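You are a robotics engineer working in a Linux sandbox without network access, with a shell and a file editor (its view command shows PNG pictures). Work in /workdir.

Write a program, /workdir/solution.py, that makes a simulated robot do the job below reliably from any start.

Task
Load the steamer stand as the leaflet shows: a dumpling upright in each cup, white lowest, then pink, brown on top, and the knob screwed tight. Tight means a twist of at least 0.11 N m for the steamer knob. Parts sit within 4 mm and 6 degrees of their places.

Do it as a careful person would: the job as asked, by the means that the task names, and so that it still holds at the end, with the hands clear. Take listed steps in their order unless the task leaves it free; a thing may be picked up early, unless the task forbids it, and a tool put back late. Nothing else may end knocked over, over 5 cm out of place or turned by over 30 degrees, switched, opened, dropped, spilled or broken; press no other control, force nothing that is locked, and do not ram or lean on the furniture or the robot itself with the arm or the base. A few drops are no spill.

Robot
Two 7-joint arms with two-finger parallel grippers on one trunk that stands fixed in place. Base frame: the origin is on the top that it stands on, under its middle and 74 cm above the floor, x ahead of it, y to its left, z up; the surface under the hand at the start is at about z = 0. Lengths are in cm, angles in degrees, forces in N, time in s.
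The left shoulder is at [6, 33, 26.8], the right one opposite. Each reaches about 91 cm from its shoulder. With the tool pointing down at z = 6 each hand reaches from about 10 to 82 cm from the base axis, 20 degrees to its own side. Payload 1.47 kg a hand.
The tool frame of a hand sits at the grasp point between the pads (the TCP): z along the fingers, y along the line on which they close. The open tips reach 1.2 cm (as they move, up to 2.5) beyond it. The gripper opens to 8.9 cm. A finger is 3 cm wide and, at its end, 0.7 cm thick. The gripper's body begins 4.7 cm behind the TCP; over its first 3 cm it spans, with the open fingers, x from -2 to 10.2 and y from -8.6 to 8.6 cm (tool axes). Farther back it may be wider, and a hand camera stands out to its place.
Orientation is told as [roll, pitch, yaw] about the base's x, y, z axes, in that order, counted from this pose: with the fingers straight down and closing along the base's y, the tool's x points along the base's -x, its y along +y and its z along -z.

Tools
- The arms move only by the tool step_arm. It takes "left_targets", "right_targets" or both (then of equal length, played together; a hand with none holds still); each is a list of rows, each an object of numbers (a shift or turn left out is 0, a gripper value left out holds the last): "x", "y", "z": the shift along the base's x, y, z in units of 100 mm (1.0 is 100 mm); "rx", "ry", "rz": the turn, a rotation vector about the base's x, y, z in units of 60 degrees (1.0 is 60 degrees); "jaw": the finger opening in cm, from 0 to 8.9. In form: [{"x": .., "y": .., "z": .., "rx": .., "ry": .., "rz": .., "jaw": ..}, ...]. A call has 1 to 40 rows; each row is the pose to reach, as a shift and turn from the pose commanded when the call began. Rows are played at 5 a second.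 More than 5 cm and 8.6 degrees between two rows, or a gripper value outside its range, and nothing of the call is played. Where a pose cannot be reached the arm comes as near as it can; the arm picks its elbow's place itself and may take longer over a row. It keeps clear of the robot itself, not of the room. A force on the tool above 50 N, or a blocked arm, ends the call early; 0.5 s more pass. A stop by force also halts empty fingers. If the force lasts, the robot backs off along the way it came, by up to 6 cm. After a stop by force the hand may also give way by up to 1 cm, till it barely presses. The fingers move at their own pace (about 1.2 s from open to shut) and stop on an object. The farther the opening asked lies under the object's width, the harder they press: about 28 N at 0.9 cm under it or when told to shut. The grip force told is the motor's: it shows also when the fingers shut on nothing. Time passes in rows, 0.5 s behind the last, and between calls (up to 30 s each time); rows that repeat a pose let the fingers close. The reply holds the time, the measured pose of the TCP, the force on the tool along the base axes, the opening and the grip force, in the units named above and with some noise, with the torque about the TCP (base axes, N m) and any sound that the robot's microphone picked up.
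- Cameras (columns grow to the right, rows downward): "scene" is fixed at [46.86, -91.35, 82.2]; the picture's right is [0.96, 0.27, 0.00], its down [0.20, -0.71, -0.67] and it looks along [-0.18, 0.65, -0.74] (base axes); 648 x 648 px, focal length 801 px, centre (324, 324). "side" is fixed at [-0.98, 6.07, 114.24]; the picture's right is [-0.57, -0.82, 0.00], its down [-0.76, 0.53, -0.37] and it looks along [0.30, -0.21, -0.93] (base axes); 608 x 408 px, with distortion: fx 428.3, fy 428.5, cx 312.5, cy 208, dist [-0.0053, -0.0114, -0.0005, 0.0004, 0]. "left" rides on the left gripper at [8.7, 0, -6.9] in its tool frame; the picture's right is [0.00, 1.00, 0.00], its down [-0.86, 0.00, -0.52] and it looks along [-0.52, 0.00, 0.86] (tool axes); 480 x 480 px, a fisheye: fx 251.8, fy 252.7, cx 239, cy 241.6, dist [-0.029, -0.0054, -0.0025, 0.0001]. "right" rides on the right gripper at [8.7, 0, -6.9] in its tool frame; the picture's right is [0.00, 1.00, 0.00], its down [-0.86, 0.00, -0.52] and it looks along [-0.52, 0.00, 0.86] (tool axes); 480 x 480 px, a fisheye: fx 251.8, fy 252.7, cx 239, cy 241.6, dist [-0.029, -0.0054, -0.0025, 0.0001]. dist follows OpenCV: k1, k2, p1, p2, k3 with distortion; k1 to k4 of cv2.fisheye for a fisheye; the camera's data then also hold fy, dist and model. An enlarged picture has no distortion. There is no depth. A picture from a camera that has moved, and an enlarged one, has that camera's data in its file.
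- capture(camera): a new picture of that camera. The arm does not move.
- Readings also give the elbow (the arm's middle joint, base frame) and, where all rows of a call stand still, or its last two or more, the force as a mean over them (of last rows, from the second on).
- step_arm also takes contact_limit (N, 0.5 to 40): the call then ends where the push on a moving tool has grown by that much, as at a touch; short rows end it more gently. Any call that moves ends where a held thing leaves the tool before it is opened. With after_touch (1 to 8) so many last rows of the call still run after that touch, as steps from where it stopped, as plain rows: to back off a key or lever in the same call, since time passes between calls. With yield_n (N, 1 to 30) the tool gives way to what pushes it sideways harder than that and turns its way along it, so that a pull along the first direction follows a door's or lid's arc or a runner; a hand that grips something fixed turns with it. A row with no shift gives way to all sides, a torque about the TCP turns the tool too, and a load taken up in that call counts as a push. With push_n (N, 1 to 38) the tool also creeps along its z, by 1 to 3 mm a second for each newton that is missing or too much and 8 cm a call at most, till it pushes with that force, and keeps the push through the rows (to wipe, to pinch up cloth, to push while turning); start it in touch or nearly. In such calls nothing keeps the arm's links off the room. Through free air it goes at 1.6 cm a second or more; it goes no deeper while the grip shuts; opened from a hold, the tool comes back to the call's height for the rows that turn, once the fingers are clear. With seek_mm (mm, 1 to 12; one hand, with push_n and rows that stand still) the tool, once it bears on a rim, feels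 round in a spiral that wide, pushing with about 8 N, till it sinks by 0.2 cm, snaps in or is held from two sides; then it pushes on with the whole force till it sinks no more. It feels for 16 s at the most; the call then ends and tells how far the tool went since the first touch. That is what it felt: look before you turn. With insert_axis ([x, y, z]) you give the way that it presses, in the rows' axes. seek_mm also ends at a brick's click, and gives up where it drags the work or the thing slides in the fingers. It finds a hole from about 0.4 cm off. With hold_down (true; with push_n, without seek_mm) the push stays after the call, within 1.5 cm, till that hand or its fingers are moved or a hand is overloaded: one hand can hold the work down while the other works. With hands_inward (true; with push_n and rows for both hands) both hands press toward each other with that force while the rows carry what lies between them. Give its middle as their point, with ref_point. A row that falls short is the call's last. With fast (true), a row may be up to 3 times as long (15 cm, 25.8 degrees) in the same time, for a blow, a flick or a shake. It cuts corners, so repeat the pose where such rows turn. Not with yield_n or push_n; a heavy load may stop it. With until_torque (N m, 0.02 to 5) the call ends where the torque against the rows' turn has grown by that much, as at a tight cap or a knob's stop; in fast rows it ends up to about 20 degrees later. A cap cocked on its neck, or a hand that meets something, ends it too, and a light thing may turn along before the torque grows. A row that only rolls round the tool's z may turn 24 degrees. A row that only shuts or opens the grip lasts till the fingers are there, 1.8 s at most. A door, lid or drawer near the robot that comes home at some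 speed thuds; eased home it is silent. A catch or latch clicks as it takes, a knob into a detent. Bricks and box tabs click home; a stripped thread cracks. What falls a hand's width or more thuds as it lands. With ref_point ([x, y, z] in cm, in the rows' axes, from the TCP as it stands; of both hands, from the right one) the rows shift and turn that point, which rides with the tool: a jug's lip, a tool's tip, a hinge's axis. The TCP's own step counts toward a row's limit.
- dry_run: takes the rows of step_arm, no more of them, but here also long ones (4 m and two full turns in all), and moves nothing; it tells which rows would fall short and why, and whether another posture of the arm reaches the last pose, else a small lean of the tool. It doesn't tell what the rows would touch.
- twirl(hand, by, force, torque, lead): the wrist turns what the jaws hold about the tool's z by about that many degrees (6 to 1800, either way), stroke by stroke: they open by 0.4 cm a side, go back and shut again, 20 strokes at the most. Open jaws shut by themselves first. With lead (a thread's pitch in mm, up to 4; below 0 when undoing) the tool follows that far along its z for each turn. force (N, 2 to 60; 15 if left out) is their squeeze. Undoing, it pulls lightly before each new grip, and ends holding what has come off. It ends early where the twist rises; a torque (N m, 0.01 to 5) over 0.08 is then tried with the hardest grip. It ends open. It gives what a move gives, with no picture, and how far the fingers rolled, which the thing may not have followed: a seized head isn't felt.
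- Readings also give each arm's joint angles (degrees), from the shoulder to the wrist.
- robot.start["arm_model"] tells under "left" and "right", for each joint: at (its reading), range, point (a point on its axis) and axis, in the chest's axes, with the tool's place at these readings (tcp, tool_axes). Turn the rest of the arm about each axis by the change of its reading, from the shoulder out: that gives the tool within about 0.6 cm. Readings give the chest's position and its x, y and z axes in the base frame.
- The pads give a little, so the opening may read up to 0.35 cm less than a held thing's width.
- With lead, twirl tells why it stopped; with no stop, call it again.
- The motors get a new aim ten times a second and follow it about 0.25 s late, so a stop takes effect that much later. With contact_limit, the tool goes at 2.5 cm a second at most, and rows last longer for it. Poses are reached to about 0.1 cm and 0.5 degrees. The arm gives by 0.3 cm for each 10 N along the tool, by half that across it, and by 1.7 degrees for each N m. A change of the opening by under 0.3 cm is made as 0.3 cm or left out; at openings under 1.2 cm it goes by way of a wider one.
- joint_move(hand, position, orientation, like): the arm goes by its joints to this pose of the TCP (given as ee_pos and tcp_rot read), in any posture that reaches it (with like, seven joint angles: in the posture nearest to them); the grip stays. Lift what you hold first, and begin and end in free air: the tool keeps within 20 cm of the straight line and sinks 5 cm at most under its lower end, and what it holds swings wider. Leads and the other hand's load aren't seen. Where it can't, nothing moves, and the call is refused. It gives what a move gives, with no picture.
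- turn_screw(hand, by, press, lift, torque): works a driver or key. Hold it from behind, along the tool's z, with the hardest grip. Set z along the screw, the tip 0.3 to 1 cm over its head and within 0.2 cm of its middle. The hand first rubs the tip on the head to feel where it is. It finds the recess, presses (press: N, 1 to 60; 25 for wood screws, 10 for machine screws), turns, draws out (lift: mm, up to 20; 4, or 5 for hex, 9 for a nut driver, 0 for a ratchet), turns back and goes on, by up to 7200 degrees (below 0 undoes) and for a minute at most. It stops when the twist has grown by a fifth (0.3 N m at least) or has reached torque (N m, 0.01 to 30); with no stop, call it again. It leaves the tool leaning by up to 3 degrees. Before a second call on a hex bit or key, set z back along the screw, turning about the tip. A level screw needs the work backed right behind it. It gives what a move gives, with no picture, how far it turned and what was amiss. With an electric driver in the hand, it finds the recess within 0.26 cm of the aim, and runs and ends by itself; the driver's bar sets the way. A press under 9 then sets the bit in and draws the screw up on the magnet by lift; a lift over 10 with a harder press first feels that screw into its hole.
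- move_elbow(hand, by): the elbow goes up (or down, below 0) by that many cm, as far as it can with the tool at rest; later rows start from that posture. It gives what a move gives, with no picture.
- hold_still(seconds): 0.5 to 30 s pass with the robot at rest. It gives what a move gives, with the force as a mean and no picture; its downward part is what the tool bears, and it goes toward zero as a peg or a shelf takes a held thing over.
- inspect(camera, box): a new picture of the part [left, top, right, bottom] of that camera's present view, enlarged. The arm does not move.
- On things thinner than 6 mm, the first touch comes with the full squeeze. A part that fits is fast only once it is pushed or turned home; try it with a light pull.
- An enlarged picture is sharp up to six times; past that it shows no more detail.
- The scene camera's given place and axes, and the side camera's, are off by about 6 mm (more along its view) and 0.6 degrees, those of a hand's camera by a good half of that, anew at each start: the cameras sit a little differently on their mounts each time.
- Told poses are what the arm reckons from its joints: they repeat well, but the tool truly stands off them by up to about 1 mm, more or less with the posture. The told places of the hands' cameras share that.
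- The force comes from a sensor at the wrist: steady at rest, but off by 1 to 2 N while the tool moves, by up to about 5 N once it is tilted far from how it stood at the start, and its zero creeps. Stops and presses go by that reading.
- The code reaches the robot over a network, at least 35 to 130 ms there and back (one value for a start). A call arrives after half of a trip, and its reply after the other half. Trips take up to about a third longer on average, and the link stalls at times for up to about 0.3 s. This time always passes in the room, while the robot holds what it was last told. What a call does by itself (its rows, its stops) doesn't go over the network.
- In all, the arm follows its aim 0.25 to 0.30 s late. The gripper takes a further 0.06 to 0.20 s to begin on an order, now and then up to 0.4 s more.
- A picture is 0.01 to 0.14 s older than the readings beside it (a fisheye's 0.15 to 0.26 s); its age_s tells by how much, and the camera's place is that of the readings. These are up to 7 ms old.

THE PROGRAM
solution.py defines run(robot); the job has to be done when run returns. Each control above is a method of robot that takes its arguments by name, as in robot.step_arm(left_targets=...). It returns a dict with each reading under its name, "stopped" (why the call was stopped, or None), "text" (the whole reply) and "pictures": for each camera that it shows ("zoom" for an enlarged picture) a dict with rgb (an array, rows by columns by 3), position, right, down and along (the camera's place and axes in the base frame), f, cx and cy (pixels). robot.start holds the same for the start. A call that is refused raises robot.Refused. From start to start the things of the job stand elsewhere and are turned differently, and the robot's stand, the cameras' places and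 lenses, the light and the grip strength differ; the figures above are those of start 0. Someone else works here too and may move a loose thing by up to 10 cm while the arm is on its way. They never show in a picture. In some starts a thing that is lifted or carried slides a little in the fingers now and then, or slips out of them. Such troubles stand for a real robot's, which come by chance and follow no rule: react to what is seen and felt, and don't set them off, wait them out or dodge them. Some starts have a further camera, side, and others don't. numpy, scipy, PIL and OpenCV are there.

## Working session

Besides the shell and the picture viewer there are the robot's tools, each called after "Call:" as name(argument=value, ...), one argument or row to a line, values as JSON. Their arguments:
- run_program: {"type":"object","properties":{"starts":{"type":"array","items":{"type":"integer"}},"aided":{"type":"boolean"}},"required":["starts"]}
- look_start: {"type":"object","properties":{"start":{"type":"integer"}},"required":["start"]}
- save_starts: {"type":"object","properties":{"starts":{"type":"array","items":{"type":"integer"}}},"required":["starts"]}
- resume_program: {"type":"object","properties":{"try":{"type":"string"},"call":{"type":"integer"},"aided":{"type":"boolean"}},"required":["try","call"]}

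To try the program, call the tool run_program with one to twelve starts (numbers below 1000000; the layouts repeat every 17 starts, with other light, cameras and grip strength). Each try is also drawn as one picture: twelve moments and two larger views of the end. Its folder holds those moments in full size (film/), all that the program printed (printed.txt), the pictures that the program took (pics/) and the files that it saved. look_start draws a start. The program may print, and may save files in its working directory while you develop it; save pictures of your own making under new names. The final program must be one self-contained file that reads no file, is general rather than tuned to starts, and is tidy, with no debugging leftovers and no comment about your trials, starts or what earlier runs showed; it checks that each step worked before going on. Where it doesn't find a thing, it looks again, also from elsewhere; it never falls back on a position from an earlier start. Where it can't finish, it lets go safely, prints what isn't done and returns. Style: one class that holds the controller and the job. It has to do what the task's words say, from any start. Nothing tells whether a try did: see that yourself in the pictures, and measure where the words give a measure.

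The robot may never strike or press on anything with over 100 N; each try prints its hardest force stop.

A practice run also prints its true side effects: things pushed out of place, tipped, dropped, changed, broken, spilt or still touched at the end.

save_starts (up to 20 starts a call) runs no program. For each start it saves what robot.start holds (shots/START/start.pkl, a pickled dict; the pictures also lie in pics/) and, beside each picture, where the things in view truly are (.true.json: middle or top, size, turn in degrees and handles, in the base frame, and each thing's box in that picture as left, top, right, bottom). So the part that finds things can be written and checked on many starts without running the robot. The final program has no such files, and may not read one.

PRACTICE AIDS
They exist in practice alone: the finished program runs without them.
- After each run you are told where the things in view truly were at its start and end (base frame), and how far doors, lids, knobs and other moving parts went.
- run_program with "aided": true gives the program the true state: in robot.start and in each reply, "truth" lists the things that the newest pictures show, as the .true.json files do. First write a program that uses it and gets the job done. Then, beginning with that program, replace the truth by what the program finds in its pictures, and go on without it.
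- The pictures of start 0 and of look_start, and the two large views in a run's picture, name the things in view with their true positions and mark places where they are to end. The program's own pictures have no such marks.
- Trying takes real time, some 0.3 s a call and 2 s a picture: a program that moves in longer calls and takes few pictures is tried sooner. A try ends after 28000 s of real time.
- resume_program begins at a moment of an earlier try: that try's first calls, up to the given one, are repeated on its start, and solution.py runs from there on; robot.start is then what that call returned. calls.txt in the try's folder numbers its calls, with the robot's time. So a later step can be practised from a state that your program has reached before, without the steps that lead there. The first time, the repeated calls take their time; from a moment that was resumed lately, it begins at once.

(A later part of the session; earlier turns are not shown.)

```bash
cd /workdir && cat src/70_look.py src/50_plan.py
```

```text
    # ------------------------------------------------------------------ pictures

    def as_view(self, picture):
        """A picture of the working hand's camera with its corrected pose and its edges."""
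        told = np.array([picture["right"], picture["down"], picture["along"]])
        view = dict(told=(np.array(picture["position"]), Rotation.from_matrix(told).as_matrix()),
                    focal=np.array([picture["f"], picture.get("fy", picture["f"])]),
                    centre=np.array([picture["cx"], picture["cy"]]), fisheye=picture.get("dist"),
                    rgb=picture["rgb"], tool=self.pose(self.hand), opening=self.opening(self.hand),
                    joints={hand: self.joints(hand) for hand in self.arm}, **edge_field(tones(picture["rgb"])))
        return self.corrected(view, self.mount)

    @staticmethod
    def corrected(view, mount):
        """The view with its told pose shifted and turned by mount, in the camera's axes."""
        place, axes = view["told"]
        return dict(view, place=place + mount[:3] @ axes, axes=spun(mount[3:]) @ axes)

    def camera_at(self, place, rot):
        """The wide view that the working hand's camera has with the tool at this pose."""
        was, faced = self.wide["tool"]
        told, axes = self.wide["told"]
        carry = rot @ faced.T
        return self.corrected(dict(self.wide, told=(place + carry @ (told - was), axes @ carry.T)), self.mount)

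    def capture(self):
        return self.as_view(self.call("capture", camera=self.hand)["pictures"][self.hand])

    def enlarge(self, centre, radius):
        """A picture of a ball's worth of the scene, enlarged unless it is wide already."""
        view = self.camera_at(*self.pose(self.hand))
        sideways = np.linalg.svd([centre - view["place"]])[2][1:]
        pixels = project(view, centre + ring(radius, np.arange(0, 360, 30))[:, :2] @ sideways)
        half = max(np.ptp(pixels, axis=0).max() / 2, 30)
        if half > 135:
            return self.capture()
        middle = np.clip((pixels.min(0) + pixels.max(0)) / 2, half, np.array(view["rgb"].shape[1::-1]) - half)
        box = [int(round(v)) for v in (*(middle - half), *(middle + half))]
        return self.as_view(self.call("inspect", camera=self.hand, box=box)["pictures"]["zoom"])

    def go_and_look(self, spot, height, tilt, back=0.0, azimuths=range(0, 360, 15)):
        """Bring the camera to a height over spot, back cm aside, with the hand leaning by tilt."""
        rots = leaning(np.array(azimuths), tilt)
        was, faced = self.wide["tool"]
        eyes = np.r_[spot[:2], 0] + ring(back, azimuths, height)
        _, q = self.postures(self.hand, eyes - rots @ (faced.T @ (self.wide["told"][0] - was)), rots)
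        self.travel_to_any(self.hand, q)

    def look_round(self, plate, stations):
        """Pictures of a plate from stations (height, tilt, back, side, leeway); sides count from the arm's base."""
        views, toward = [], heading(self.arm[self.hand]["points"][0] - plate["place"])
        for height, tilt, back, side, leeway in stations:
            try:
                self.go_and_look(plate["place"], height, tilt, back, toward + side + np.arange(-leeway, leeway + 1, 15))
            except Setback:
                continue
            self.settle()
            views.append(self.enlarge(plate["place"] + DECK * UP, PLATE_RADIUS + 1))
        if len(views) < 3:
            raise Setback("the camera cannot be brought round a plate")
        return views

    def unhidden(self, view, points, things):
        """Which points the view shows past the robot, the room and these things."""
        cover = [body_balls(thing["kind"], thing["place"], thing["rot"]) for thing in things]
        for hand, q in view["joints"].items():
            centres, radii, _ = self.arm_balls(hand, q, hand_balls(view["opening"] if hand == self.hand else 8.9))
            cover.append(np.c_[centres[0], radii])
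        cover = np.vstack(cover) - [*view["place"], 0]
        cover = cover[np.linalg.norm(cover[:, :3], axis=1) > cover[:, 3] + 1.5]
        away, sight = np.linalg.norm(cover[:, :3], axis=1), unit(points - view["place"])
        along, length = sight @ cover[:, :3].T, np.linalg.norm(points - view["place"], axis=-1, keepdims=True)
        hit = (along > 0) & (along < length) & (away ** 2 - along ** 2 < (cover[:, 3] + 0.02 * away) ** 2)
        way = points[..., None, :] - sight[..., None, :] * np.minimum(np.arange(0, 25, 4.0), length)[..., None]
        return ~hit.any(-1) & (self.gap_to_room(way).min(-1) > -0.5) & in_picture(view, points)

    # ------------------------------------------------------------------ measuring

    def fit(self, thing, views, freedom, reach, shape=np.eye(3), calibrate=False):
        """Fit a thing's outline to the edges in views: its foot, its axes and the mean agreement.

        The rows of freedom are the likely shifts and turns, about its foot; shape squashes it.
        With calibrate, the camera's place on its mount is fitted too.
        """
        others = [other for other in self.things if other is not thing and other["kind"] != "stand"
                  and (other["kind"] != "plate" or other["place"][2] > thing["place"][2] + 0.2)]
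        loose = np.array([0.4, 0.4, 0.7, 0.4, 0.4, 0.4] if calibrate else [])
        x = np.zeros(len(loose) + len(freedom))

        def unpack(x):
            change = x[len(loose):] @ np.array(freedom)
            mount = self.mount + x[:6] * loose if calibrate else self.mount
            foot, rot = thing["place"] + change[:3], spun(change[3:]) @ thing["rot"]
            seen = [self.corrected(view, mount) for view in views]
            return mount, foot, rot, [(view, *outline(thing["kind"], foot, rot @ shape, view["place"]))
                                      for view in seen]

        def misfit(x):
            off = np.concatenate([((project(view, points) - pixels) * normals).sum(1)
                                  for (view, points, _), (pixels, normals, _) in zip(unpack(x)[3], edges)])
            off *= 3 / reach
            return np.r_[weights * np.sign(off) * np.sqrt(np.log1p(off ** 2)), x * 0.7]

        while reach > 0.1:
            edges = [nearest_edges(*shown, reach) for shown in unpack(x)[3]]
            visible = np.concatenate([self.unhidden(view, points, others) for view, points, _ in unpack(x)[3]])
            weights = visible * np.concatenate([weight for *_, weight in edges])
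            x = least_squares(misfit, x, method="lm", diff_step=1e-4, max_nfev=150).x
            reach *= 0.7
        self.mount, foot, rot, shown = unpack(x)
        support = np.concatenate([near_agreement(*seen) for seen in shown])
        return foot, rot, (support * visible).sum() / max(visible.sum(), 0.25 * len(visible))

    @staticmethod
    def search(kind, view, poses, shifts, shape=np.eye(3)):
        """Of these poses (foot, axes), each moved by these shifts, the one whose outline suits the view best."""
        best, shifts = (-9, *poses[0]), shifts.reshape(-1, 1, 3)
        for foot, rot in poses:
            points, tangents = outline(kind, foot, rot @ shape, view["place"])
            keep = in_picture(view, points)
            if keep.any():
                score = agreement(view, points[keep] + shifts, tangents[keep]).mean(1)
                if score.max() > best[0]:
                    best = score.max(), foot + shifts[score.argmax(), 0], rot
        return best[1:]

    def settled(self, thing, view, reach, rots):
        """The pose (foot, axes, agreement) of a thing at rest near its place, turned about as one of rots."""
        kind, before, spot = thing["kind"], dict(thing), spot_under(thing)
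        thing["place"], thing["rot"] = self.search(kind, view, [(resting(kind, spot, rot), rot) for rot in rots],
                                                   grid((-reach, reach + 0.01), (-reach, reach + 0.01), 0.1))
        axis = thing["rot"][:, 2]
        freedom = list(np.diag([0.5, 0.5, 0.02, 0, 0, 10])[[0, 1, 2, 5] if kind == "plate" else [0, 1]])
        if 20 < tilt_of(thing["rot"]) < 170:
            freedom += [np.r_[0.1 * UP, 0, 0, 0]] + pivots(MIDDLE * axis, (UP, 15), (unit(np.cross(axis, UP)), 6))
        found = self.fit(thing, [view], np.diag([0.5, 0.5, 0.3, 2, 2, 5]) if propped(before) else freedom, 0.3)
        thing.update(before)
        return found

    def askew(self, plate, view, reach):
        """The pose (foot, axes, agreement) of a plate near its place that may lie at any height and tilt."""
        before, shifts = dict(plate), grid((-reach - 1, reach + 1), (-reach - 1, reach + 1), 0.15)
        foot, _ = self.search("rim", view, [(np.r_[plate["place"][:2], lift], np.eye(3))
                                            for lift in np.arange(0, 5, 0.5)], shifts)
        found = []
        for rot in turn(2, np.arange(0, 90, 10)):
            plate.update(place=foot, rot=rot)
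            found.append(self.fit(plate, [view], np.diag([1, 1, 2, 15, 15, 15]), 1.0))
        plate.update(before)
        return max(found, key=lambda pose: pose[2])

    def measure(self, thing, view=None, reach=1.0, yaws=NEAR_YAW, least=0.45):
        """Look at a thing at rest and bring its pose up to date; False if it is not there."""
        kind = thing["kind"]
        view = view or self.enlarge(middle(thing), {"plate": PLATE_RADIUS, "stand": FOOT_RADIUS}.get(kind, 2.2) + reach)
        foot, rot, support = self.settled(thing, view, reach,
                                          [np.eye(3)] if kind in PROFILES else turn(2, yaws) @ thing["rot"])
        self.note("measure", dict(thing, place=foot, rot=rot), view, support)
        if kind == "plate" and "tier" not in thing and support < 0.76:
            found = self.askew(thing, view, reach)
            self.note("askew", dict(thing, place=found[0], rot=found[1]), found[2])
            if found[2] > max(support + 0.12, 0.6):
                foot, rot, support = found
        marks = marked(view, kind, foot, rot) if kind in MARKS else 1
        if toppled(thing) or marks < (0.7 if kind == "knob" else 0.45):
            tilts = TOPPLED[kind] + (WEDGED if self.in_cup(thing) or spot_under(thing)[2] > 1 else ())
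            lying = [self.settled(thing, view, reach, turn(2, sector + np.arange(0, 60, 15)) @ turn(1, tilt))
                     for tilt in tilts for sector in range(0, 360 if tilt < 180 else 1, 60)]
            # A slight lean has to be plain to see, and a toppled thing most likely lies as it was last seen.
            merits = [agreed + marked(view, kind, place, axes) - 0.15 * (tilt_of(axes) < 80)
                      + 0.15 * (toppled(thing) and axes[:, 2] @ thing["rot"][:, 2] > 0.9)
                      for place, axes, agreed in lying]
            self.note("lying", dict(thing, place=lying[np.argmax(merits)][0], rot=lying[np.argmax(merits)][1]), lying[np.argmax(merits)][2], marks, max(merits))
            if max(merits) > support + marks:
                foot, rot, support = lying[np.argmax(merits)]
        if support >= least:
            thing.update(place=foot, rot=rot)
        return support >= least

    def measure_held(self, view=None):
        """Look at the thing in the fingers and bring its pose there up to date; False if it is not seen."""
        thing, (tool, axes) = self.held, self.pose(self.hand)
        kind, (foot, rot) = thing["kind"], self.held_pose()
        plate, across, level = kind == "plate", axes[:, 1], np.cross(axes[:, 1], UP)
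        view = view or self.enlarge(foot + MIDDLE * rot[:, 2], 9 if plate else 3.2)
        squash = max(1 - self.opening(self.hand) / 3.37, 0) * (kind in COLOURS)
        shape = np.eye(3) - squash * np.outer(across @ rot, across @ rot)
        shifts = [0.1 * across] + ([0.2 * level, 0.2 * UP] if plate else [0.3 * UP])
        turns = [(across, 3 if plate else 2)] + [(axes[:, 0], 0.5), (rot[:, 2], 3)] * plate
        pinch = tool + axes[:, 2] * 1.5 - foot
        freedom = [np.r_[shift, 0, 0, 0] for shift in shifts] + pivots(pinch, *turns)
        thing.update(place=foot, rot=rot)
        found = self.fit(thing, [view], freedom, 0.5, shape)
        if found[2] < 0.55:
            # It may have sagged, swung or spun between the fingers.
            swings = [spun(across * swing) @ spun(rot[:, 2] * spin) for swing in range(-21, 22, 3)
                      for spin in (range(-42, 43, 6) if plate else (0,))]
            poses = [(foot + pinch - swing @ pinch, swing @ rot) for swing in swings]
            sags = np.outer(np.arange(-1.8, 0.5, 0.1), UP)
            thing["place"], thing["rot"] = self.search(kind, view, poses, sags, shape)
            found = max(found, self.fit(thing, [view], freedom, 0.5, shape), key=lambda found: found[2])
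        self.note("held", dict(thing, place=found[0], rot=found[1]), view, found[2])
        if found[2] >= 0.42:
            foot, rot = found[:2]
        thing.update(place=foot, rot=rot, in_hand=((foot - tool) @ axes, axes.T @ rot))
        return found[2] >= 0.42

    def measure_rod(self):
        """Where the end of the rod stands in the hub of the top plate, which leaves it some play."""
        rod = upright("rod", self.stand["place"] + KNOB_SEAT * UP)
        view = self.enlarge(rod["place"] + 0.6 * UP, 1.6)
        rod["place"] = self.search("rod", view, [(rod["place"], rod["rot"])],
                                   grid((-0.24, 0.25), (-0.24, 0.25), 0.03))[0]
        foot, _, support = self.fit(rod, [view], np.diag([0.05, 0.05, 0, 0, 0, 0])[:2], 0.11)
        self.note("rod", dict(rod, place=foot), view, support)
        return foot * [1, 1, 0] if support > 0.4 else self.stand["place"]

    def note(self, *what):
        pass

    def calibrate(self):
        """Find how the camera sits on its mount, from a plate seen from several sides."""
        plate = min(self.loose("plate"), key=lambda thing: apart(thing["place"], (34, -12)), default=None)
        if plate is None:
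            raise Setback("no plate is in sight")
        views = self.look_round(plate, [(26, -20, -3, 0, 180), (23, 0, 9, -110, 30), (23, 0, 9, 0, 30),
                                        (23, 0, 9, 110, 30), (16, 35, 16, 0, 180)])
        self.mount = np.zeros(6)
        freedom = np.diag([1, 1, 0.01, 0, 0, 10])[[0, 1, 2, 5]]
        plate["place"], plate["rot"], support = self.fit(plate, views, freedom, 1.1, calibrate=True)
        self.note("calibrate", plate, views, support)
        if support < 0.5:
            self.mount = np.zeros(6)
            raise Setback("the plate did not stay still while the camera was calibrated")

    # ------------------------------------------------------------------ keeping clear

    def posts(self, skip):
        """What stands on the table, as upright cylinders (x, y, radius, top)."""
        rows = [(0.0, 0.0, 5.5, 8.0)]
        for thing in self.things:
            if any(thing is other for other in (*skip, self.held)):
                continue
            x, y, z = thing["place"]
            if thing["kind"] == "plate":
                rows += [(x, y, PLATE_RADIUS, z + DECK + PLATE_RADIUS * np.hypot(*thing["rot"][:2, 2])),
                         (*(thing["place"] + HUB_TOP * thing["rot"][:, 2])[:2], HUB_RADIUS, z + HUB_TOP)]
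            elif thing["kind"] == "stand":
                rows += [(x, y, FOOT_RADIUS, 0.6), (x, y, ROD_RADIUS, ROD_TOP)]
            elif toppled(thing):
                rows.append((*middle(thing)[:2], 2.0, middle(thing)[2] + 1.9))
            else:
                height, radius = PROFILES[thing["kind"]].max(0)
                rows.append((x, y, radius, z + height))
        return np.array(rows)

    def gap_to_room(self, p):
        """Distance of points from the furniture, the leaflet and the robot's mast."""
        gap = np.full(p.shape[:-1], 99.0)
        for low, high in self.blocks:
            out = np.maximum(np.asarray(low) - p, p - np.asarray(high))
            gap = np.minimum(gap, np.linalg.norm(np.maximum(out, 0), axis=-1) + np.minimum(out.max(-1), 0))
        if self.leaflet is None:
            return gap
        # Where a plate has come to lie over the border, nobody else's things are.
        for plate in self.loose("plate") if self.border is not None else []:
            if plate is not self.held and plate["place"][1] + PLATE_RADIUS > self.border:
                gap = np.maximum(gap, PLATE_RADIUS - np.linalg.norm((p - plate["place"])[..., :2], axis=-1))
        corner, axes = self.leaflet
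        x, y, z = np.moveaxis((p - corner) @ axes, -1, 0)
        face = np.maximum((z * LEAFLET_RISE[0] - x * LEAFLET_RISE[2]) / np.linalg.norm(LEAFLET_RISE),
                          z - LEAFLET_RISE[2])
        return np.minimum(gap, outside(np.maximum(-y, y - LEAFLET_WIDTH), face) - 0.5)

    def from_pedestal(self, p):
        """Points as counted from the foot of the nearer arm."""
        left, right = (self.arm[hand]["points"][0] * [1, 1, 0] for hand in ("left", "right"))
        return p - np.where(p[..., 1:2] > 0, left, right)

    def gap_to_pedestal(self, p):
        """Distance of points from the base of the nearer arm."""
        x, y, z = np.moveaxis(self.from_pedestal(p)[..., None, :], -1, 0)
        ahead, radius, bottom, top = PEDESTAL.T
        return outside(np.hypot(x - ahead, y) - radius, np.maximum(bottom - z, z - top)).min(-1)

    def gap_to_all(self, p, skip=()):
        return np.minimum(np.minimum(self.gap_to_things(p, skip), self.gap_to_room(p)), self.gap_to_pedestal(p))

    def elbow_room(self, spots, skip=()):
        """How far spots on the table lie from everything, as seen from above."""
        return np.minimum(self.gap_to_all(spots + 0.5 * UP, skip), self.gap_to_pedestal(spots + 5 * UP))

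    def gap_to_things(self, p, skip=()):
        """Distance of points from the loose things and the tray's rim."""
        gap = np.full(p.shape[:-1], 99.0)
        low = p[..., 2] < ROD_TOP + 9
        x, y, z = p[low].T
        posts = self.posts(skip)
        side = np.hypot(x[:, None] - posts[:, 0], y[:, None] - posts[:, 1]) - posts[:, 2]
        above = z[:, None] - posts[:, 3]
        if self.tray is not None:
            side = np.c_[side, abs(self.outside_tray(p[low]) + TRAY_RIM[0] / 2) - TRAY_RIM[0] / 2]
            above = np.c_[above, z - TRAY_RIM[1]]
        gap[low] = outside(side, above).min(1)
        return gap

    def in_cup(self, thing):
        """Whether a small thing reaches down into a plate."""
        return bool(thing["kind"] in PROFILES
                    and self.gap_to_things(spot_under(thing)[None] + 0.3 * UP, [thing])[0] < -0.5)

    def outside_tray(self, p):
        centre, axes = self.tray
        out = abs((p - centre) @ axes)[..., :2] - TRAY_HALF + TRAY_CORNER
        return np.linalg.norm(np.maximum(out, 0), axis=-1) + np.minimum(out.max(-1), 0) - TRAY_CORNER

    def arm_balls(self, hand, q, tool):
        """Centres (postures, balls, 3), radii and links of the arm with the tool's balls."""
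        axes, origin = self.frames(hand, q)
        link = np.r_[self.arm[hand]["link"], np.full(len(tool), 8)]
        local = np.vstack([self.arm[hand]["balls"], tool])
        return np.einsum("nbij,bj->nbi", axes[:, link], local[:, :3]) + origin[:, link], local[:, 3], link

    def arm_gap(self, hand, q, tool):
        """Spare room of the arm's links from the room, and of links and tool from the robot itself."""
        p, r, link = self.arm_balls(hand, q, tool)

        def between(a, ra, b, rb):
            square = (a ** 2).sum(2)[:, :, None] + (b ** 2).sum(2)[:, None] - 2 * a @ b.transpose(0, 2, 1)
            return (np.sqrt(np.maximum(square, 0)) - ra[:, None] - rb).min((1, 2))

        limbs = (link >= 2) & (link < 8)
        near = np.minimum(np.minimum(self.gap_to_room(p[:, limbs]), self.gap_to_things(p[:, limbs])),
                          p[:, limbs, 2] - 4)
        gaps = [(near - r[limbs]).min(1) - 1.5]
        for a, b in (((0, 1, 2), (5, 6, 7)), ((0,), (3, 4)), ((1, 2, 3, 4), (8,))):
            a, b = np.isin(link, a), np.isin(link, b)
            gaps.append(between(p[:, a], r[a], p[:, b], r[b]) - 0.5)
        wrist, camera = link == 5, (link == 8) & (np.r_[np.zeros(len(r) - len(tool)), tool[:, 0]] > 7)
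        gaps.append(between(p[:, wrist], r[wrist], p[:, camera], r[camera]) - 0.5)
        other = "left" if hand == "right" else "right"
        po, ro, theirs = self.arm_balls(other, self.joints(other), hand_balls(8.9))
        big, mine = ro > 1.1, (link >= 2) & (r > 0.85)
        gaps.append(between(p[:, mine], r[mine], po[:, big], (ro + 3.0 * (theirs > 0))[big]))
        return np.min(gaps, 0)

    # ------------------------------------------------------------------ planning

    def stations(self, foot, offset, rots, rise, opening, kind, skip=(), slack=0.15):
        """Ways to bring the hand down from rise (a vector) until its point offset lies at foot, best first.

        Each way holds its cost, the tool's axes (one of rots) and the postures at its two ends.
        """
        hand, places = self.hand, foot - rots @ offset
        tool = hand_balls(opening)
        p = tool[:, :3] @ rots.transpose(0, 2, 1) + places[:, None]
        aloft = (p[..., 2] - 1.3 * tool[:, 3]).min(1) > self.on_ground(foot)[2]
        p = p[:, None] + np.array([0, 0.15, 0.35, 0.65, 1])[:, None, None] * rise
        snug = (self.gap_to_all(p, skip) - tool[:, 3]).min((1, 2))
        usable = np.flatnonzero(aloft & (snug > slack))
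        index, q = self.postures(hand, places[usable], rots[usable])
        if not len(q):
            return []
        index = usable[index]
        tool = np.vstack([tool, body_balls(kind, offset, rots[0].T)])
        cost = self.awkwardness(hand, q) + crowding(self.arm_gap(hand, q, tool[tool[:, 3] > 0.85]), 2.5)
        best = [k for i in usable for k in np.flatnonzero(index == i)[np.argsort(cost[index == i])[:4]] if cost[k] < 9]
        if not best:
            return []
        trail, tracks = self.follow(hand, q[best], rise, 5)
        flat = trail.reshape(-1, 7)
        cost = (self.awkwardness(hand, flat) + crowding(self.arm_gap(hand, flat, tool), 2.5)
                + 99 * (self.joint_room(hand, flat) < 0)).reshape(len(best), -1).max(1)
        cost += 2 * crowding(snug[index[best]] - slack, 1.4) + 99 * ~tracks
        cost += abs(np.diff(trail, axis=1)).max((1, 2)) / 40
        return [dict(cost=cost[k], rot=rots[index[best[k]]], low=trail[k, 0], q=trail[k, -1], offset=offset, rise=rise)
                for k in np.argsort(cost) if cost[k] < 12]

    def travel_gap(self, hand, q, lean=180):
        """Spare room of arm, hand and load on their way over the table; the load may lean so far."""
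        tool = hand_balls(self.opening(hand))
        tool = np.vstack([tool[tool[:, 3] > 0.75],
                          [[0, s * (self.opening(hand) / 2 + 0.3), 1.2, 1.7] for s in (-1, 1)]])
        place, rot = self.tool_at(hand, q)
        gap = 99.0
        if self.held is not None and hand == self.hand:
            load = body_balls(self.held["kind"], *self.held["in_hand"])
            tool = np.vstack([tool, load[:26]])
            gap = lean - tilt_of(rot @ self.held["in_hand"][1])
        p = tool[:, :3] @ rot.transpose(0, 2, 1) + place[:, None]
        near = np.minimum(self.gap_to_all(p), p[..., 2] - self.clutter)
        return np.minimum(np.minimum((near - tool[:, 3]).min(1) - 2.0, self.arm_gap(hand, q, tool) - 1.0), gap)

    def route(self, hand, start, goal, barred, lean):
        """A chain of postures from start to goal whose joint-wise legs are clear, or None.

        A tree of legs grows from each end until the two meet. Close to an end, the way may be as
        tight as it is there.
        """
        ends = np.array([start, goal])
        slack, (spots, rots) = np.minimum(self.travel_gap(hand, ends) - 0.1, 0), self.tool_at(hand, ends)
        if self.held is not None:
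            lean += tilt_of(rots @ self.held["in_hand"][1]).max()

        def advance(a, b):
            """The part of the leg from a to b that is clear, from 0 to 1."""
            if any(abs(np.array([a, b]) - legs).max() < 3 for leg in barred for legs in (leg, leg[::-1])):
                return 0.0
            q = np.linspace(a, b, int(abs(b - a).max() / 2.0) + 3)
            for k in range(0, len(q), 24):
                away = np.linalg.norm(self.tool_at(hand, q[k:k + 24])[0][:, None] - spots, axis=2)
                tight = self.travel_gap(hand, q[k:k + 24], lean) < (slack * np.clip(1.5 - away / 8, 0, 1)).min(1)
                if tight.any():
                    return max(k + tight.argmax() - 2, 0) / (len(q) - 1)
            return 1.0

        def nearest(tree, q):
            return min(tree, key=lambda chain: np.linalg.norm((chain[-1] - q) * [2, 2, 1.5, 1.5, 1, 1, 0.5]))

        trees, limits = [[[start]], [[goal]]], self.arm[hand]["limits"]
        for attempt in range(300):
            side = attempt % 2
            chain = trees[side][-1]
            if attempt:
                if attempt <= 8:
                    aim = self.follow(hand, chain[-1], 5 * UP, 2)[0][0, -1]
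                else:
                    aim = self.rng.normal(ends[side] + self.rng.random() * (ends[1 - side] - ends[side]),
                                          self.rng.uniform(15, 60))
                    chain = nearest(trees[side], aim)
                aim = np.clip(aim, limits[:, 0] + 6, limits[:, 1] - 6)
                part = advance(chain[-1], aim)
                if part == 0:
                    continue
                chain = chain + [chain[-1] + part * (aim - chain[-1])]
                trees[side].append(chain)
            other = nearest(trees[1 - side], chain[-1]) if attempt > 8 else trees[1 - side][-1]
            if advance(chain[-1], other[-1]) == 1:
                rest = (chain + other[::-1])[::1 - 2 * side]
                short = [rest.pop(0)]
                while rest:
                    k = next((k for k in range(len(rest) - 1, 0, -1) if advance(short[-1], rest[k]) == 1), 0)
                    short, rest = short + [rest[k]], rest[k + 1:]
                return short
        return None
```

```bash
cd /workdir && cat > /tmp/sb.py <<'E'
import glob,sys,cv2,numpy as np
rows=[]
for s in sys.argv[2:]:
    r='/workdir/runs/%s_start%s'%(sys.argv[1],s)
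    C=[l.split() for l in open(r+'/calls.txt')]
    names=[c[-1] for c in C]
    P=sorted(glob.glob(r+'/pics/*.png'),key=lambda p:int(p.split('/')[-1].split('_')[0]))
    P=[p for p in P if not p.split('/')[-1].startswith('000')]
    i=0;S=[]
    while i<len(names):
        if names[i]=='capture':
            j=i;n=0
            while j<len(names) and names[j] in('capture','joint_move'):
                n+=names[j]=='capture'; j+=1
            if n>=4: S.append(i+1)
            i=j
        else: i+=1
    idx=[k+1 for k,n in enumerate(names) if n in('capture','inspect')]
    for c in S[1:]:
        k=idx.index(c)
        ims=[]
        for kk in (k-3,k-2,k-1,k+2,k+3):
            im=cv2.resize(cv2.imread(P[kk]),(300,300),interpolation=cv2.INTER_AREA); cv2.putText(im,'%s c%d %s'%(s,idx[kk],P[kk].split('/')[-1][:3]),(5,22),0,0.7,(0,255,255),2); ims.append(im)
        rows.append(np.hstack(ims))
cv2.imwrite('/tmp/v.png',np.vstack(rows))
E
python /tmp/sb.py 048 68
```

```text
(no output)
```

View /tmp/v.png

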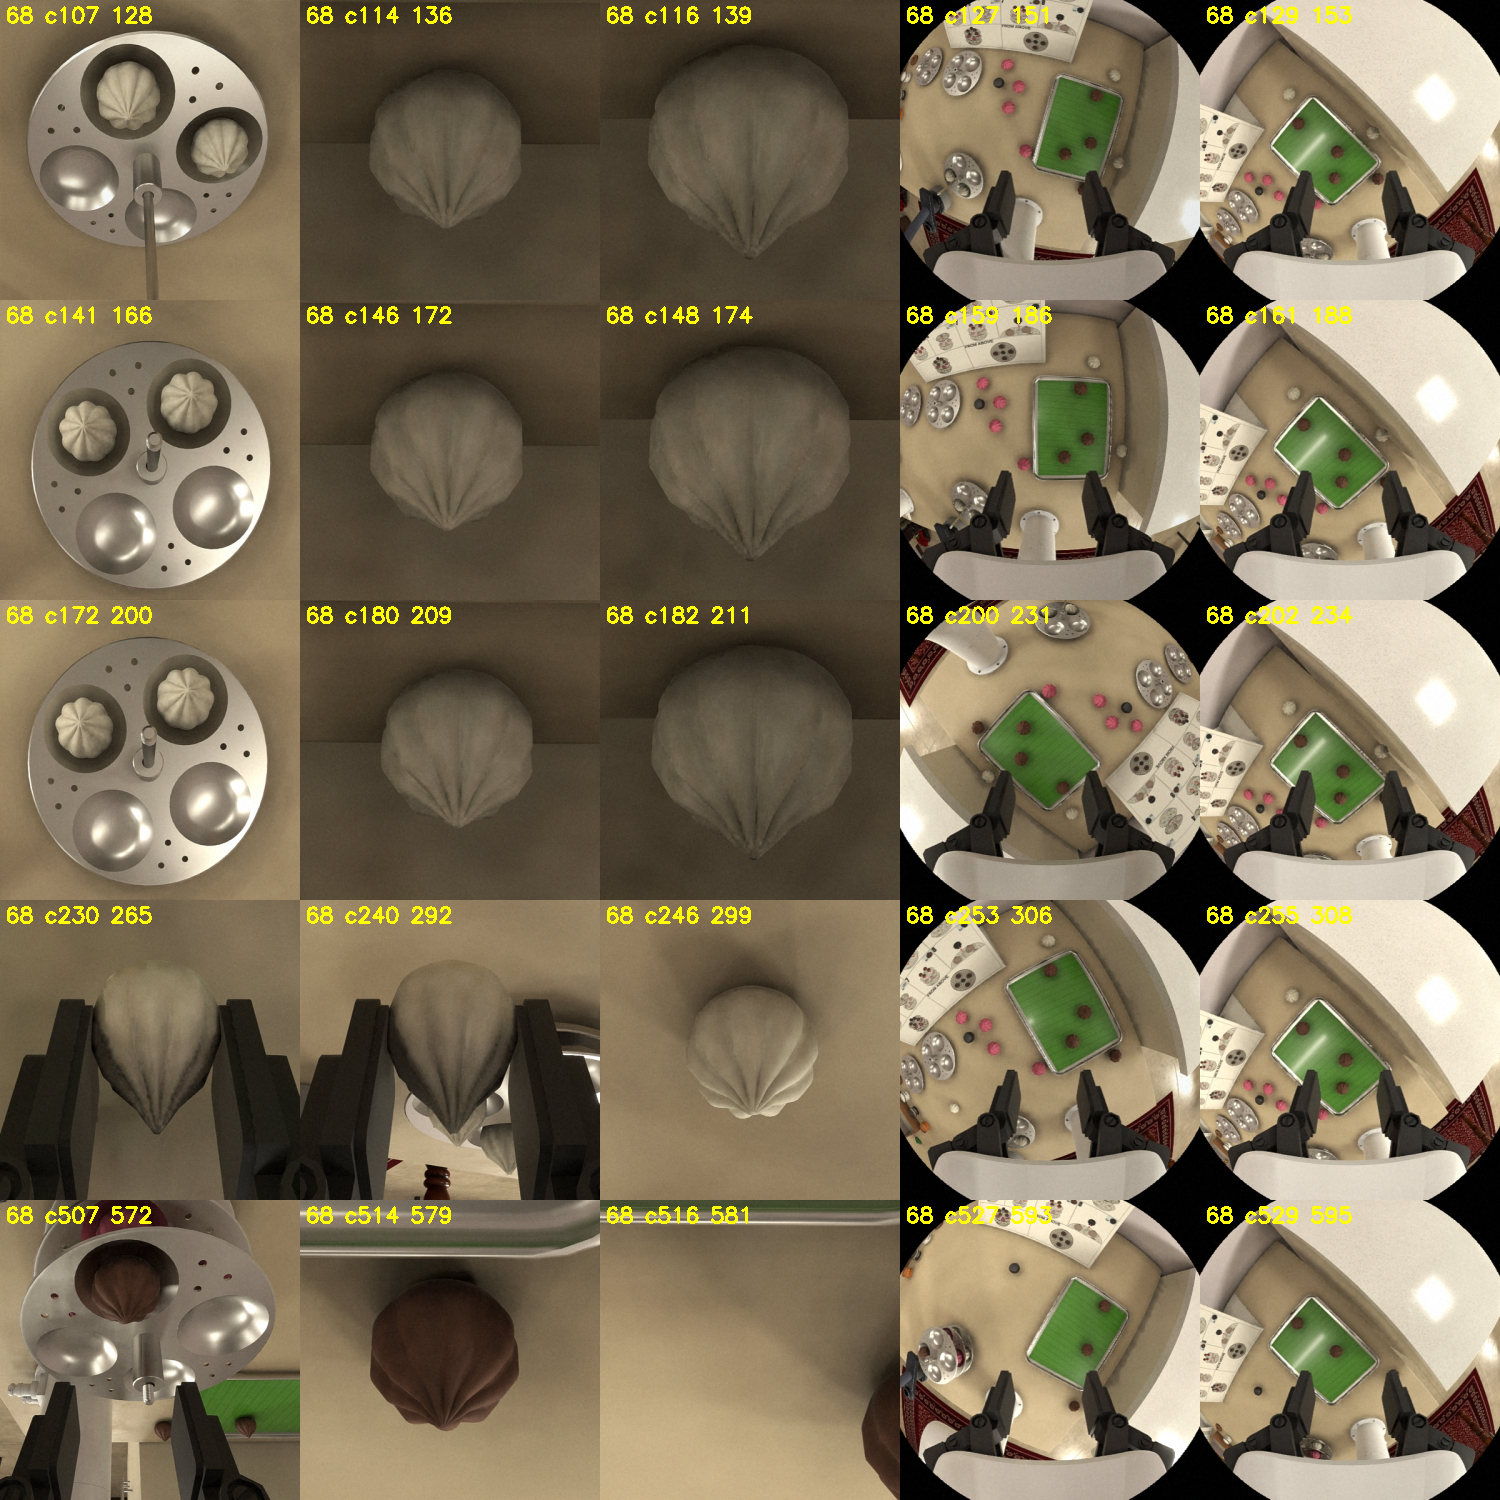

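```bash
cd /workdir && python /tmp/sb.py 048 62 65 67 69 71 && python -c "
import cv2
im=cv2.imread('/tmp/v.png'); cv2.imwrite('/tmp/v.png',cv2.resize(im,None,fx=0.7,fy=0.7,interpolation=cv2.INTER_AREA))"; cat src/20_vision.py; cat dev/replay.py dev/fake.py | head -120
```

```text
def grid(xs, ys, pitch, z=0.0):
    x, y = np.meshgrid(np.arange(*xs, pitch), np.arange(*ys, pitch), indexing="ij")
    return np.dstack([x, y, z + 0 * x])


def circles(*rows):
    """Points and tangents of level circles (x, y, z, radius, count)."""
    points = [ring(r, np.arange(n) * 360 / n, z) + [x, y, 0] for x, y, z, r, n in rows]
    return np.vstack(points), np.vstack([ring(1, np.arange(n) * 360 / n + 90) for *_, n in rows])


def lines(*rows):
    """Points and tangents of straight lines (start, run, count)."""
    points = [np.linspace(start, np.add(start, run), n) for start, run, n in rows]
    return np.vstack(points), np.vstack([np.tile(unit(run), (n, 1)) for _, run, n in rows])


MAP = grid((-6, 74), (-90, 42), MAP_PITCH)
CUPS = ring(CUP_CIRCLE, [0, 90, 180, 270], CUP_FLOOR)
HOLES = np.vstack([ring(r, np.arange(4) * 90 + a, DECK) for r, a in ((5.0, 45), (6.4, 37.5), (6.4, 52.5))])
BRIDGES = np.vstack([ring(r, np.add.outer([45, 135, 225, 315], np.arange(-8, 9, 2)).ravel(), DECK)
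                     for r in (4, 5.7, 7.2)])
PATCH = np.vstack([ring(r, np.arange(0, 360, 20), MIDDLE) for r in (0.4, 0.8, 1.2)])
EDGES = {
    "plate": circles((0, 0, DECK, PLATE_RADIUS - 0.07, 72), *[(x, y, DECK, CUP_RADIUS, 24) for x, y, _ in CUPS],
                     *[(*hole, 0.19, 6) for hole in HOLES], (0, 0, HUB_TOP, 0.87, 12), (0, 0, HUB_TOP, 0.34, 8)),
    "rim": circles((0, 0, DECK, PLATE_RADIUS - 0.07, 72)),
    "stand": circles((0, 0, FOOT_TOP, FOOT_RADIUS, 90)),
    "leaflet": lines(((0, 0, 0), (0, LEAFLET_WIDTH, 0), 24), ((0, 0, 0), LEAFLET_RISE, 16),
                     ((0, LEAFLET_WIDTH, 0), LEAFLET_RISE, 16)),
    "counter": lines(((0, 0, COUNTER_TOP), (50, 0, 0), 20), ((0, 0, COUNTER_TOP - COUNTER_SLAB), (50, 0, 0), 10),
                     ((0, COUNTER_GAP, 0), (50, 0, 0), 10), ((0, 0, COUNTER_TOP), (0, -25, 0), 16)),
}
# Lines on a small thing that tell which way up it is, as points, tangents and the normals of their surface.
PLEATS = [np.vstack([ring(r, np.arange(0, 360, 15), z) for r, z in rows]) for rows in (
    [(np.interp(h, *DUMPLING.T), h) for h in (2.3, 2.55, 2.8, 3.05, 3.3)], [(-0.74, 0.67)] * 5, [(0.67, 0.74)] * 5)]
MARKS = {"knob": (*circles((0, 0, 2.6, 1.2, 40), (0, 0, 0, 0.9, 24), (0, 0, 0, 0.33, 16)), np.repeat([UP, -UP], 40, 0)),
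         **{colour: PLEATS for colour in COLOURS}}


def outline(kind, foot, rot, eye, count=48):
    """Points and tangents of the edges that a thing shows to an eye."""
    if kind in EDGES:
        points, tangents = EDGES[kind]
        return foot + points @ rot.T, tangents @ rot.T
    # A round thing is as wide, on each side, as its widest ring; this is worked out in its own axes.
    heights, radii = PROFILES[kind].T
    eye = np.linalg.solve(rot, eye - foot)
    sight = unit(heights.mean() * UP - eye)
    sideways = unit(np.cross(sight, [0.6, 0.8, 0.03]))
    tangents = ring(1, np.linspace(0, 360, 73))[:, :2] @ [sideways, np.cross(sight, sideways)]
    for _ in range(2):
        normals = unit(np.cross(tangents, sight))
        k = (np.outer(normals[:, 2], heights) + np.outer(np.hypot(*normals[:, :2].T), radii)).argmax(1)
        points = heights[k, None] * UP + radii[k, None] * unit(normals * [1, 1, 0])
        sight = points - eye
    length = np.r_[0, np.cumsum(np.linalg.norm(np.cross(np.diff(points, axis=0), unit(sight[1:])), axis=1))]
    points = np.stack([np.interp(np.linspace(0, length[-1], count + 1), length, column)
                       for column in points.T], 1) @ rot.T
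    return foot + (points[1:] + points[:-1]) / 2, unit(np.diff(points, axis=0))


def body_balls(kind, foot, rot):
    """Balls (x, y, z, radius) that roughly fill a thing."""
    if kind == "plate":
        local = np.vstack([np.c_[ring(r, np.arange(n) * 360 / n, 0.8), np.full(n, 0.95)]
                           for r, n in ((6.9, 26), (5.2, 20), (3.5, 13), (1.8, 7))]
                          + [balls((0, 0, 2.3), (0, 0, 3.9), 0.95, 0.95, 3)])
    elif kind == "stand":
        local = balls((0, 0, 2), (0, 0, ROD_TOP), 0.4, 0.4, 20)
    else:
        local = np.array([[0, 0, MIDDLE, 1.9]])
    return np.c_[local[:, :3] @ rot.T + foot, local[:, 3]]


def project(view, points):
    """Pixels of base-frame points in a view."""
    x, y, z = np.moveaxis((points - view["place"]) @ view["axes"].T, -1, 0)
    if view["fisheye"] is None:
        scale = 1 / np.maximum(z, 1e-3)
    else:
        off = np.hypot(x, y) + 1e-9
        angle = np.arctan2(off, z)
        scale = angle * np.polyval([*view["fisheye"][::-1], 1], np.minimum(angle, 1.4) ** 2) / off
    return np.stack([x * scale, y * scale], -1) * view["focal"] + view["centre"]


def in_picture(view, points):
    pixels, size = project(view, points), np.array(view["rgb"].shape[1::-1])
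    inside = ((pixels > 3) & (pixels < size - 4)).all(-1) & ((points - view["place"]) @ view["axes"][2] > 1)
    if view["fisheye"] is None:
        return inside
    return inside & (np.linalg.norm(pixels - size / 2, axis=-1) < 0.53 * size[0])


def sample(image, pixels):
    """Image values at an array of pixels."""
    flat = pixels.reshape(-1, pixels.shape[-2], 2).astype(np.float32)
    values = cv2.remap(image, flat, None, cv2.INTER_LINEAR, borderMode=cv2.BORDER_REPLICATE)
    return values.reshape(pixels.shape[:-1] + image.shape[2:])


def tones(rgb):
    return np.log(rgb.astype(np.float32) + 15) @ OPPONENT


def edge_field(tone):
    """Colour gradients as doubled-angle vectors: their energy, and their direction freed of contrast."""
    tone = cv2.GaussianBlur(tone, (0, 0), 1.0)
    gx, gy = cv2.Sobel(tone, -1, 1, 0, scale=0.125), cv2.Sobel(tone, -1, 0, 1, scale=0.125)
    energy = (gx ** 2 + gy ** 2).sum(2)
    field = np.dstack([(gx ** 2 - gy ** 2).sum(2), 2 * (gx * gy).sum(2)])
    grain = max(6 * float(np.quantile(energy, 0.3)), 2e-5)
    return dict(energy=field / grain, direction=field / (energy + grain)[..., None])


def edge_normals(view, points, tangents):
    pixels = project(view, points)
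    along = unit(project(view, points + 0.02 * tangents) - pixels)
    return pixels, along[..., ::-1] * [1, -1]


def across(field, pixels, normals):
    """How much of a doubled-angle field, at pixels, lies along the normals."""
    values = sample(field, pixels)
    return values[..., 0] * (normals[..., 0] ** 2 - normals[..., 1] ** 2) + values[..., 1] * 2 * normals.prod(-1)


def agreement(view, points, tangents):
    """From -1 to 1: whether the picture has an edge along each tangent."""
    return across(view["direction"], *edge_normals(view, points, tangents))


def near_agreement(view, points, tangents):
    """The same, where an edge may lie a little to one side."""
    aside = 0.06 * unit(np.cross(tangents, points - view["place"]))
    return agreement(view, points + np.array([-aside, 0 * aside, aside]), tangents).max(0)


def marked(view, kind, foot, rot):
    """How well a view shows the marks, faint as they are, that a small thing has in this pose."""
    points, tangents, normals = (rows @ rot.T for rows in MARKS[kind])
    facing = (normals * unit(view["place"] - foot - points)).sum(1) > 0.25
    scale = np.linalg.norm(np.diff(project(view, foot + MIDDLE * rot[:, 2] + np.outer([0, 1], view["axes"][0])),
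                                   axis=0))
    light = cv2.GaussianBlur(tones(view["rgb"])[..., 0], (0, 0), 0.03 * scale)
    gx, gy = cv2.Sobel(light, -1, 1, 0), cv2.Sobel(light, -1, 0, 1)
    field = cv2.GaussianBlur(np.dstack([gx * gx - gy * gy, 2 * gx * gy, gx * gx + gy * gy]), (0, 0), 0.06 * scale)
    found = across(field[..., :2] / (field[..., 2:] + 1e-12), *edge_normals(view, foot + points, tangents))
    return (found * facing).sum() / max(facing.sum(), 0.35 * len(facing))


def nearest_edges(view, points, tangents, reach):
    """For each point, the picture's likeliest edge within reach: its pixel, normal per cm and weight."""
    pixels, normals = edge_normals(view, points, tangents)
    scale = np.linalg.norm(project(view, points + 0.02 * view["axes"][0]) - pixels, axis=1) / 0.02
    span = np.clip(reach * np.median(scale), 2.5, 40)
    steps = np.arange(-np.ceil(span * 2), np.ceil(span * 2) + 1) / 2
    probes = pixels[:, None] + steps[:, None] * normals[:, None]
    strength = np.sqrt(np.maximum(across(view["energy"], probes, normals[:, None]), 0))
    before, peak, after = strength[:, :-2], strength[:, 1:-1], strength[:, 2:]
    clean = np.maximum(across(view["direction"], probes, normals[:, None]), 0)[:, 1:-1]
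    merit = (peak > before) * (peak >= after) * clean * peak / (peak + 4) * np.exp(-(steps[1:-1] / span) ** 2)
    best = np.arange(len(points)), merit.argmax(1)
    bend = np.maximum(2 * peak[best] - before[best] - after[best], 1e-6)
    offset = steps[1:-1][best[1]] + np.clip((after[best] - before[best]) / bend, -1, 1) / 4
    return pixels + offset[:, None] * normals, normals / scale[:, None], np.sqrt(merit[best])


def match(field, points, tangents):
    """For each cell of a map's direction field, the mean agreement with a level outline centred there."""
    half = int(abs(points[:, :2]).max() / MAP_PITCH) + 2
    kernel = np.zeros((2 * half + 1, 2 * half + 1, 2), np.float32)
    cells = np.rint(points[:, :2] / MAP_PITCH).astype(int) + half
    x, y = tangents[:, :2].T
    np.add.at(kernel, tuple(cells.T), np.c_[x * x - y * y, -2 * x * y] / len(points))
    return sum(cv2.filter2D(field[..., k], -1, kernel[..., k], borderType=cv2.BORDER_CONSTANT) for k in (0, 1))


def roundness(field):
    """For each cell of a map's direction field, how much it looks like the middle of a small thing."""
    return np.maximum(*[match(field, *circles((0, 0, 0, radius, 48))) for radius in (1.5, 1.72)])


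def peaks(score, apart, least):
    """Cells of a map that score highest within apart cm, best first."""
    size = 2 * int(apart / MAP_PITCH) + 1
    cells = np.argwhere((cv2.dilate(score, np.ones((size, size))) == score) & (score > least))
    return sorted(map(tuple, cells), key=lambda cell: -score[cell])


def tone_at(view, points):
    """The usual colour at some points, glare left out."""
    rgb = sample(view["rgb"], project(view, points))
    return np.median(tones(rgb[rgb.max(1) <= max(244, rgb.max(1).min())]), 0)


def likeness(tone, palette):
    """The kind that a colour is nearest to, and how far off it is."""
    off = {kind: np.linalg.norm((tone - usual) / TONE_SPREAD) for kind, usual in palette.items()}
    return min(off, key=off.get), min(off.values())


exec(open('/workdir/dev/show.py').read().split("if __name__")[0])
class Replay(Steamer):
    def note(s,what,*a): s.notes.append((what,*a))
    def enlarge(s,*a): return s.v
    def capture(s): return s.v
_d=pickle.load(open('/workdir/shots/0/start.pkl','rb')); _s=Replay(types.SimpleNamespace(start=_d))
def at(e,k=0):
    s=_s; s.notes=[]; v=s.v=thaw(e['views'][k])
    for key in ('mount','blocks','leaflet','tray','border'): setattr(s,key,e[key])
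    s.things=[dict(t) for t in e['things']]; t=e['thing'] and dict(e['thing'])
    if t: s.things=[x for x in s.things if x['kind']!=t['kind'] or np.linalg.norm(x['place']-t['place'])>2.5]+[t]
    s.stand=([x for x in s.things if x['kind']=='stand']+[None])[0]; s.plates=sorted([x for x in s.things if x['kind']=='plate' and 'tier' in x],key=lambda x:x['tier']); s.held=None
    p,R=v['tool']; s.state.update(right_ee_pos=p,right_tcp_rot=Rotation.from_matrix(R@TOOL_DOWN).as_euler('xyz',degrees=True),right_opening=v['opening'])
    return s,t
def true(e,t):
    c=t['place']+t['rot'][:,2]*{'plate':2.3,'stand':8.1}.get(t['kind'],1.6)
    return min([x for x in e['truth'] or [] if t['kind'] in x['name']],key=lambda x:np.linalg.norm(x['centre']-c),default=None)
exec(open('dev/t9.py').read().split("if __name__")[0]); import json
np.set_printoptions(precision=0)
def truth_of(n):
    T={}
    for f in glob.glob(f'/workdir/shots/{n}/pics/*.true.json'):
        for t in json.load(open(f))['things']: T[(t['name'],tuple(t['centre']))]=t
    return list(T.values())
KNOBS={0:(44,-17),1:(48,-46),2:(56,-45),3:(51,-36),4:(37,-38),5:(65,-42),6:(48,-23),7:(26,-43),8:(18,-32),9:(42,-45),10:(38,-22),12:(43,-37),11:(27.6,-40.7)}
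class Fake(Steamer):
    jm=0; V=False; worst=0; deg=0
    def put(s,h,q):
        p,R=s.tool_at(h,np.array(q)); s.state[h+'_joint angles']=np.array(q); s.state[h+'_ee_pos']=p[0]; s.state[h+'_tcp_rot']=Rotation.from_matrix(R[0]@TOOL_DOWN).as_euler('xyz',degrees=True)
    def call(s,name,**a):
        if name=='joint_move': s.deg+=abs(s.joints(a['hand'])-a['like']).max(); s.put(a['hand'],a['like']); s.jm+=1
        if name=='step_arm':
            r=a['right_targets'][-1]
            if 'jaw' in r: s.state['right_opening']=max(r['jaw'],1.8)
            d=np.array([r.get(k,0) for k in 'xyz'])*10
            if 'contact_limit' in a and s.held and s.held['kind']=='plate' and d[2]<-2: d[2]+=0.3
            if 'contact_limit' in a and s.held and s.held['kind']=='knob' and s.pose('right')[0][2]>14: d[2]+=0.4
            if d.any():
                tr,ok=s.follow('right',s.joints('right'),d,int(np.linalg.norm(d)/2)+1); s.put('right',tr[0,-1])
                if not ok[0] or s.joint_room('right',tr[0]).min()<-4: print('      glide trouble',tr[0,-1])
        s.state['stopped']=None
        return dict(stopped=None)
    def enlarge(s,*a): return 1
    def capture(s): return 1
    def measure(s,*a,**k): return True
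    def gripping(s,k): return True
    def measure_rod(s): return s.stand['place']
    def measure_held(s,view=None):
        t,(p,R)=s.held,s.pose('right'); t['place'],t['rot']=p+R@t['in_hand'][0],R@t['in_hand'][1]; return True
    def hover(s,ways):
        j=s.jm; t=time.process_time(); w=Steamer.hover(s,ways)
        if s.V or w['cost']>(7 if s.held is None else 5) or s.jm-j>6 or w['q'][5]<0: print('     ','put ' if s.held else 'pick',s.pose('right')[0],'tilt %.0f'%tilt_of(w['rot']@TOOL_DOWN),'cost %.1f'%w['cost'],w['q'],'moves',s.jm-j,'%.1fs'%(time.process_time()-t))
        return w
    def put_down(s):
        t=s.held; a=t['place']; Steamer.put_down(s); print('      carried off',t['kind'],a,t['place'])
    def route(s,*a):
        c=Steamer.route(s,*a)
        if c is None: print('      no route',a[1],a[2],a[4])
        return c
def make(n):
    d=pickle.load(open(f'shots/{n}/start.pkl','rb')); s=Fake(types.SimpleNamespace(start=d,Refused=KeyError)); sh=SHIFT[n]
    s.put('left',PARKED); s.put('right',[0,-10,0,110,0,80,0.])
    s.things=[dict(kind=t['name'].replace('steamer ','').replace(' dumpling',''),place=np.array([*t['centre'][:2],t['foot_top_z'][0]]),rot=turn(2,t['yaw'])) for t in truth_of(n)]
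    if n in KNOBS: s.things.append(dict(kind='knob',place=np.r_[KNOBS[n],0.],rot=np.eye(3)))
    s.stand=[t for t in s.things if t['kind']=='stand'][0]; s.stand['tier']=-1
    s.leaflet=np.array([54.8,-35.5+sh-(2 if n in(1,4) else 0),0]),np.eye(3); s.tray=np.array([36.5,-42.5+sh,0]),np.eye(3)
    s.blocks=MAST+[((73.3,-300,0),(200,300,200)),((11,-300,0),(200,-59.9+sh,16.9)),((47.3,-300,44),(200,-63+sh,200))]; s.fence_off()
    if os.path.exists(f'dev/world{n}.pkl'): s.__dict__.update(pickle.load(open(f'dev/world{n}.pkl','rb')))
    return s
if __name__=='__main__':
  for n in map(int,sys.argv[1:]):
    s=make(n); t0=time.process_time(); print(n,len(s.things),flush=True)
    try:
        for c in COLOURS:
            s.carry_off(); s.make_room(); s.carry_off(); s.add_plate()
            for cup in range(4):
                if s.loose(c): s.add_dumpling(c,cup)
        if s.loose('knob'):
            s.add_knob(); k=s.stack()[-1] if 0 else [t for t in s.stack() if t['kind']=='knob'][0]; W=s.stroking(k); print('   stroking',len(W),['%.1f'%w['cost'] for w in sorted(W,key=lambda w:w['cost'])[:1]]); s.hover(W)
    except Setback as e: print('   SETBACK',e,c,cup if s.plates else '',s.held and s.held['kind'],[t['place'] for t in s.loose(c)])
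    print('   moves',s.jm,'deg %.0f'%s.deg,'cpu %.0f'%(time.process_time()-t0),flush=True)
```

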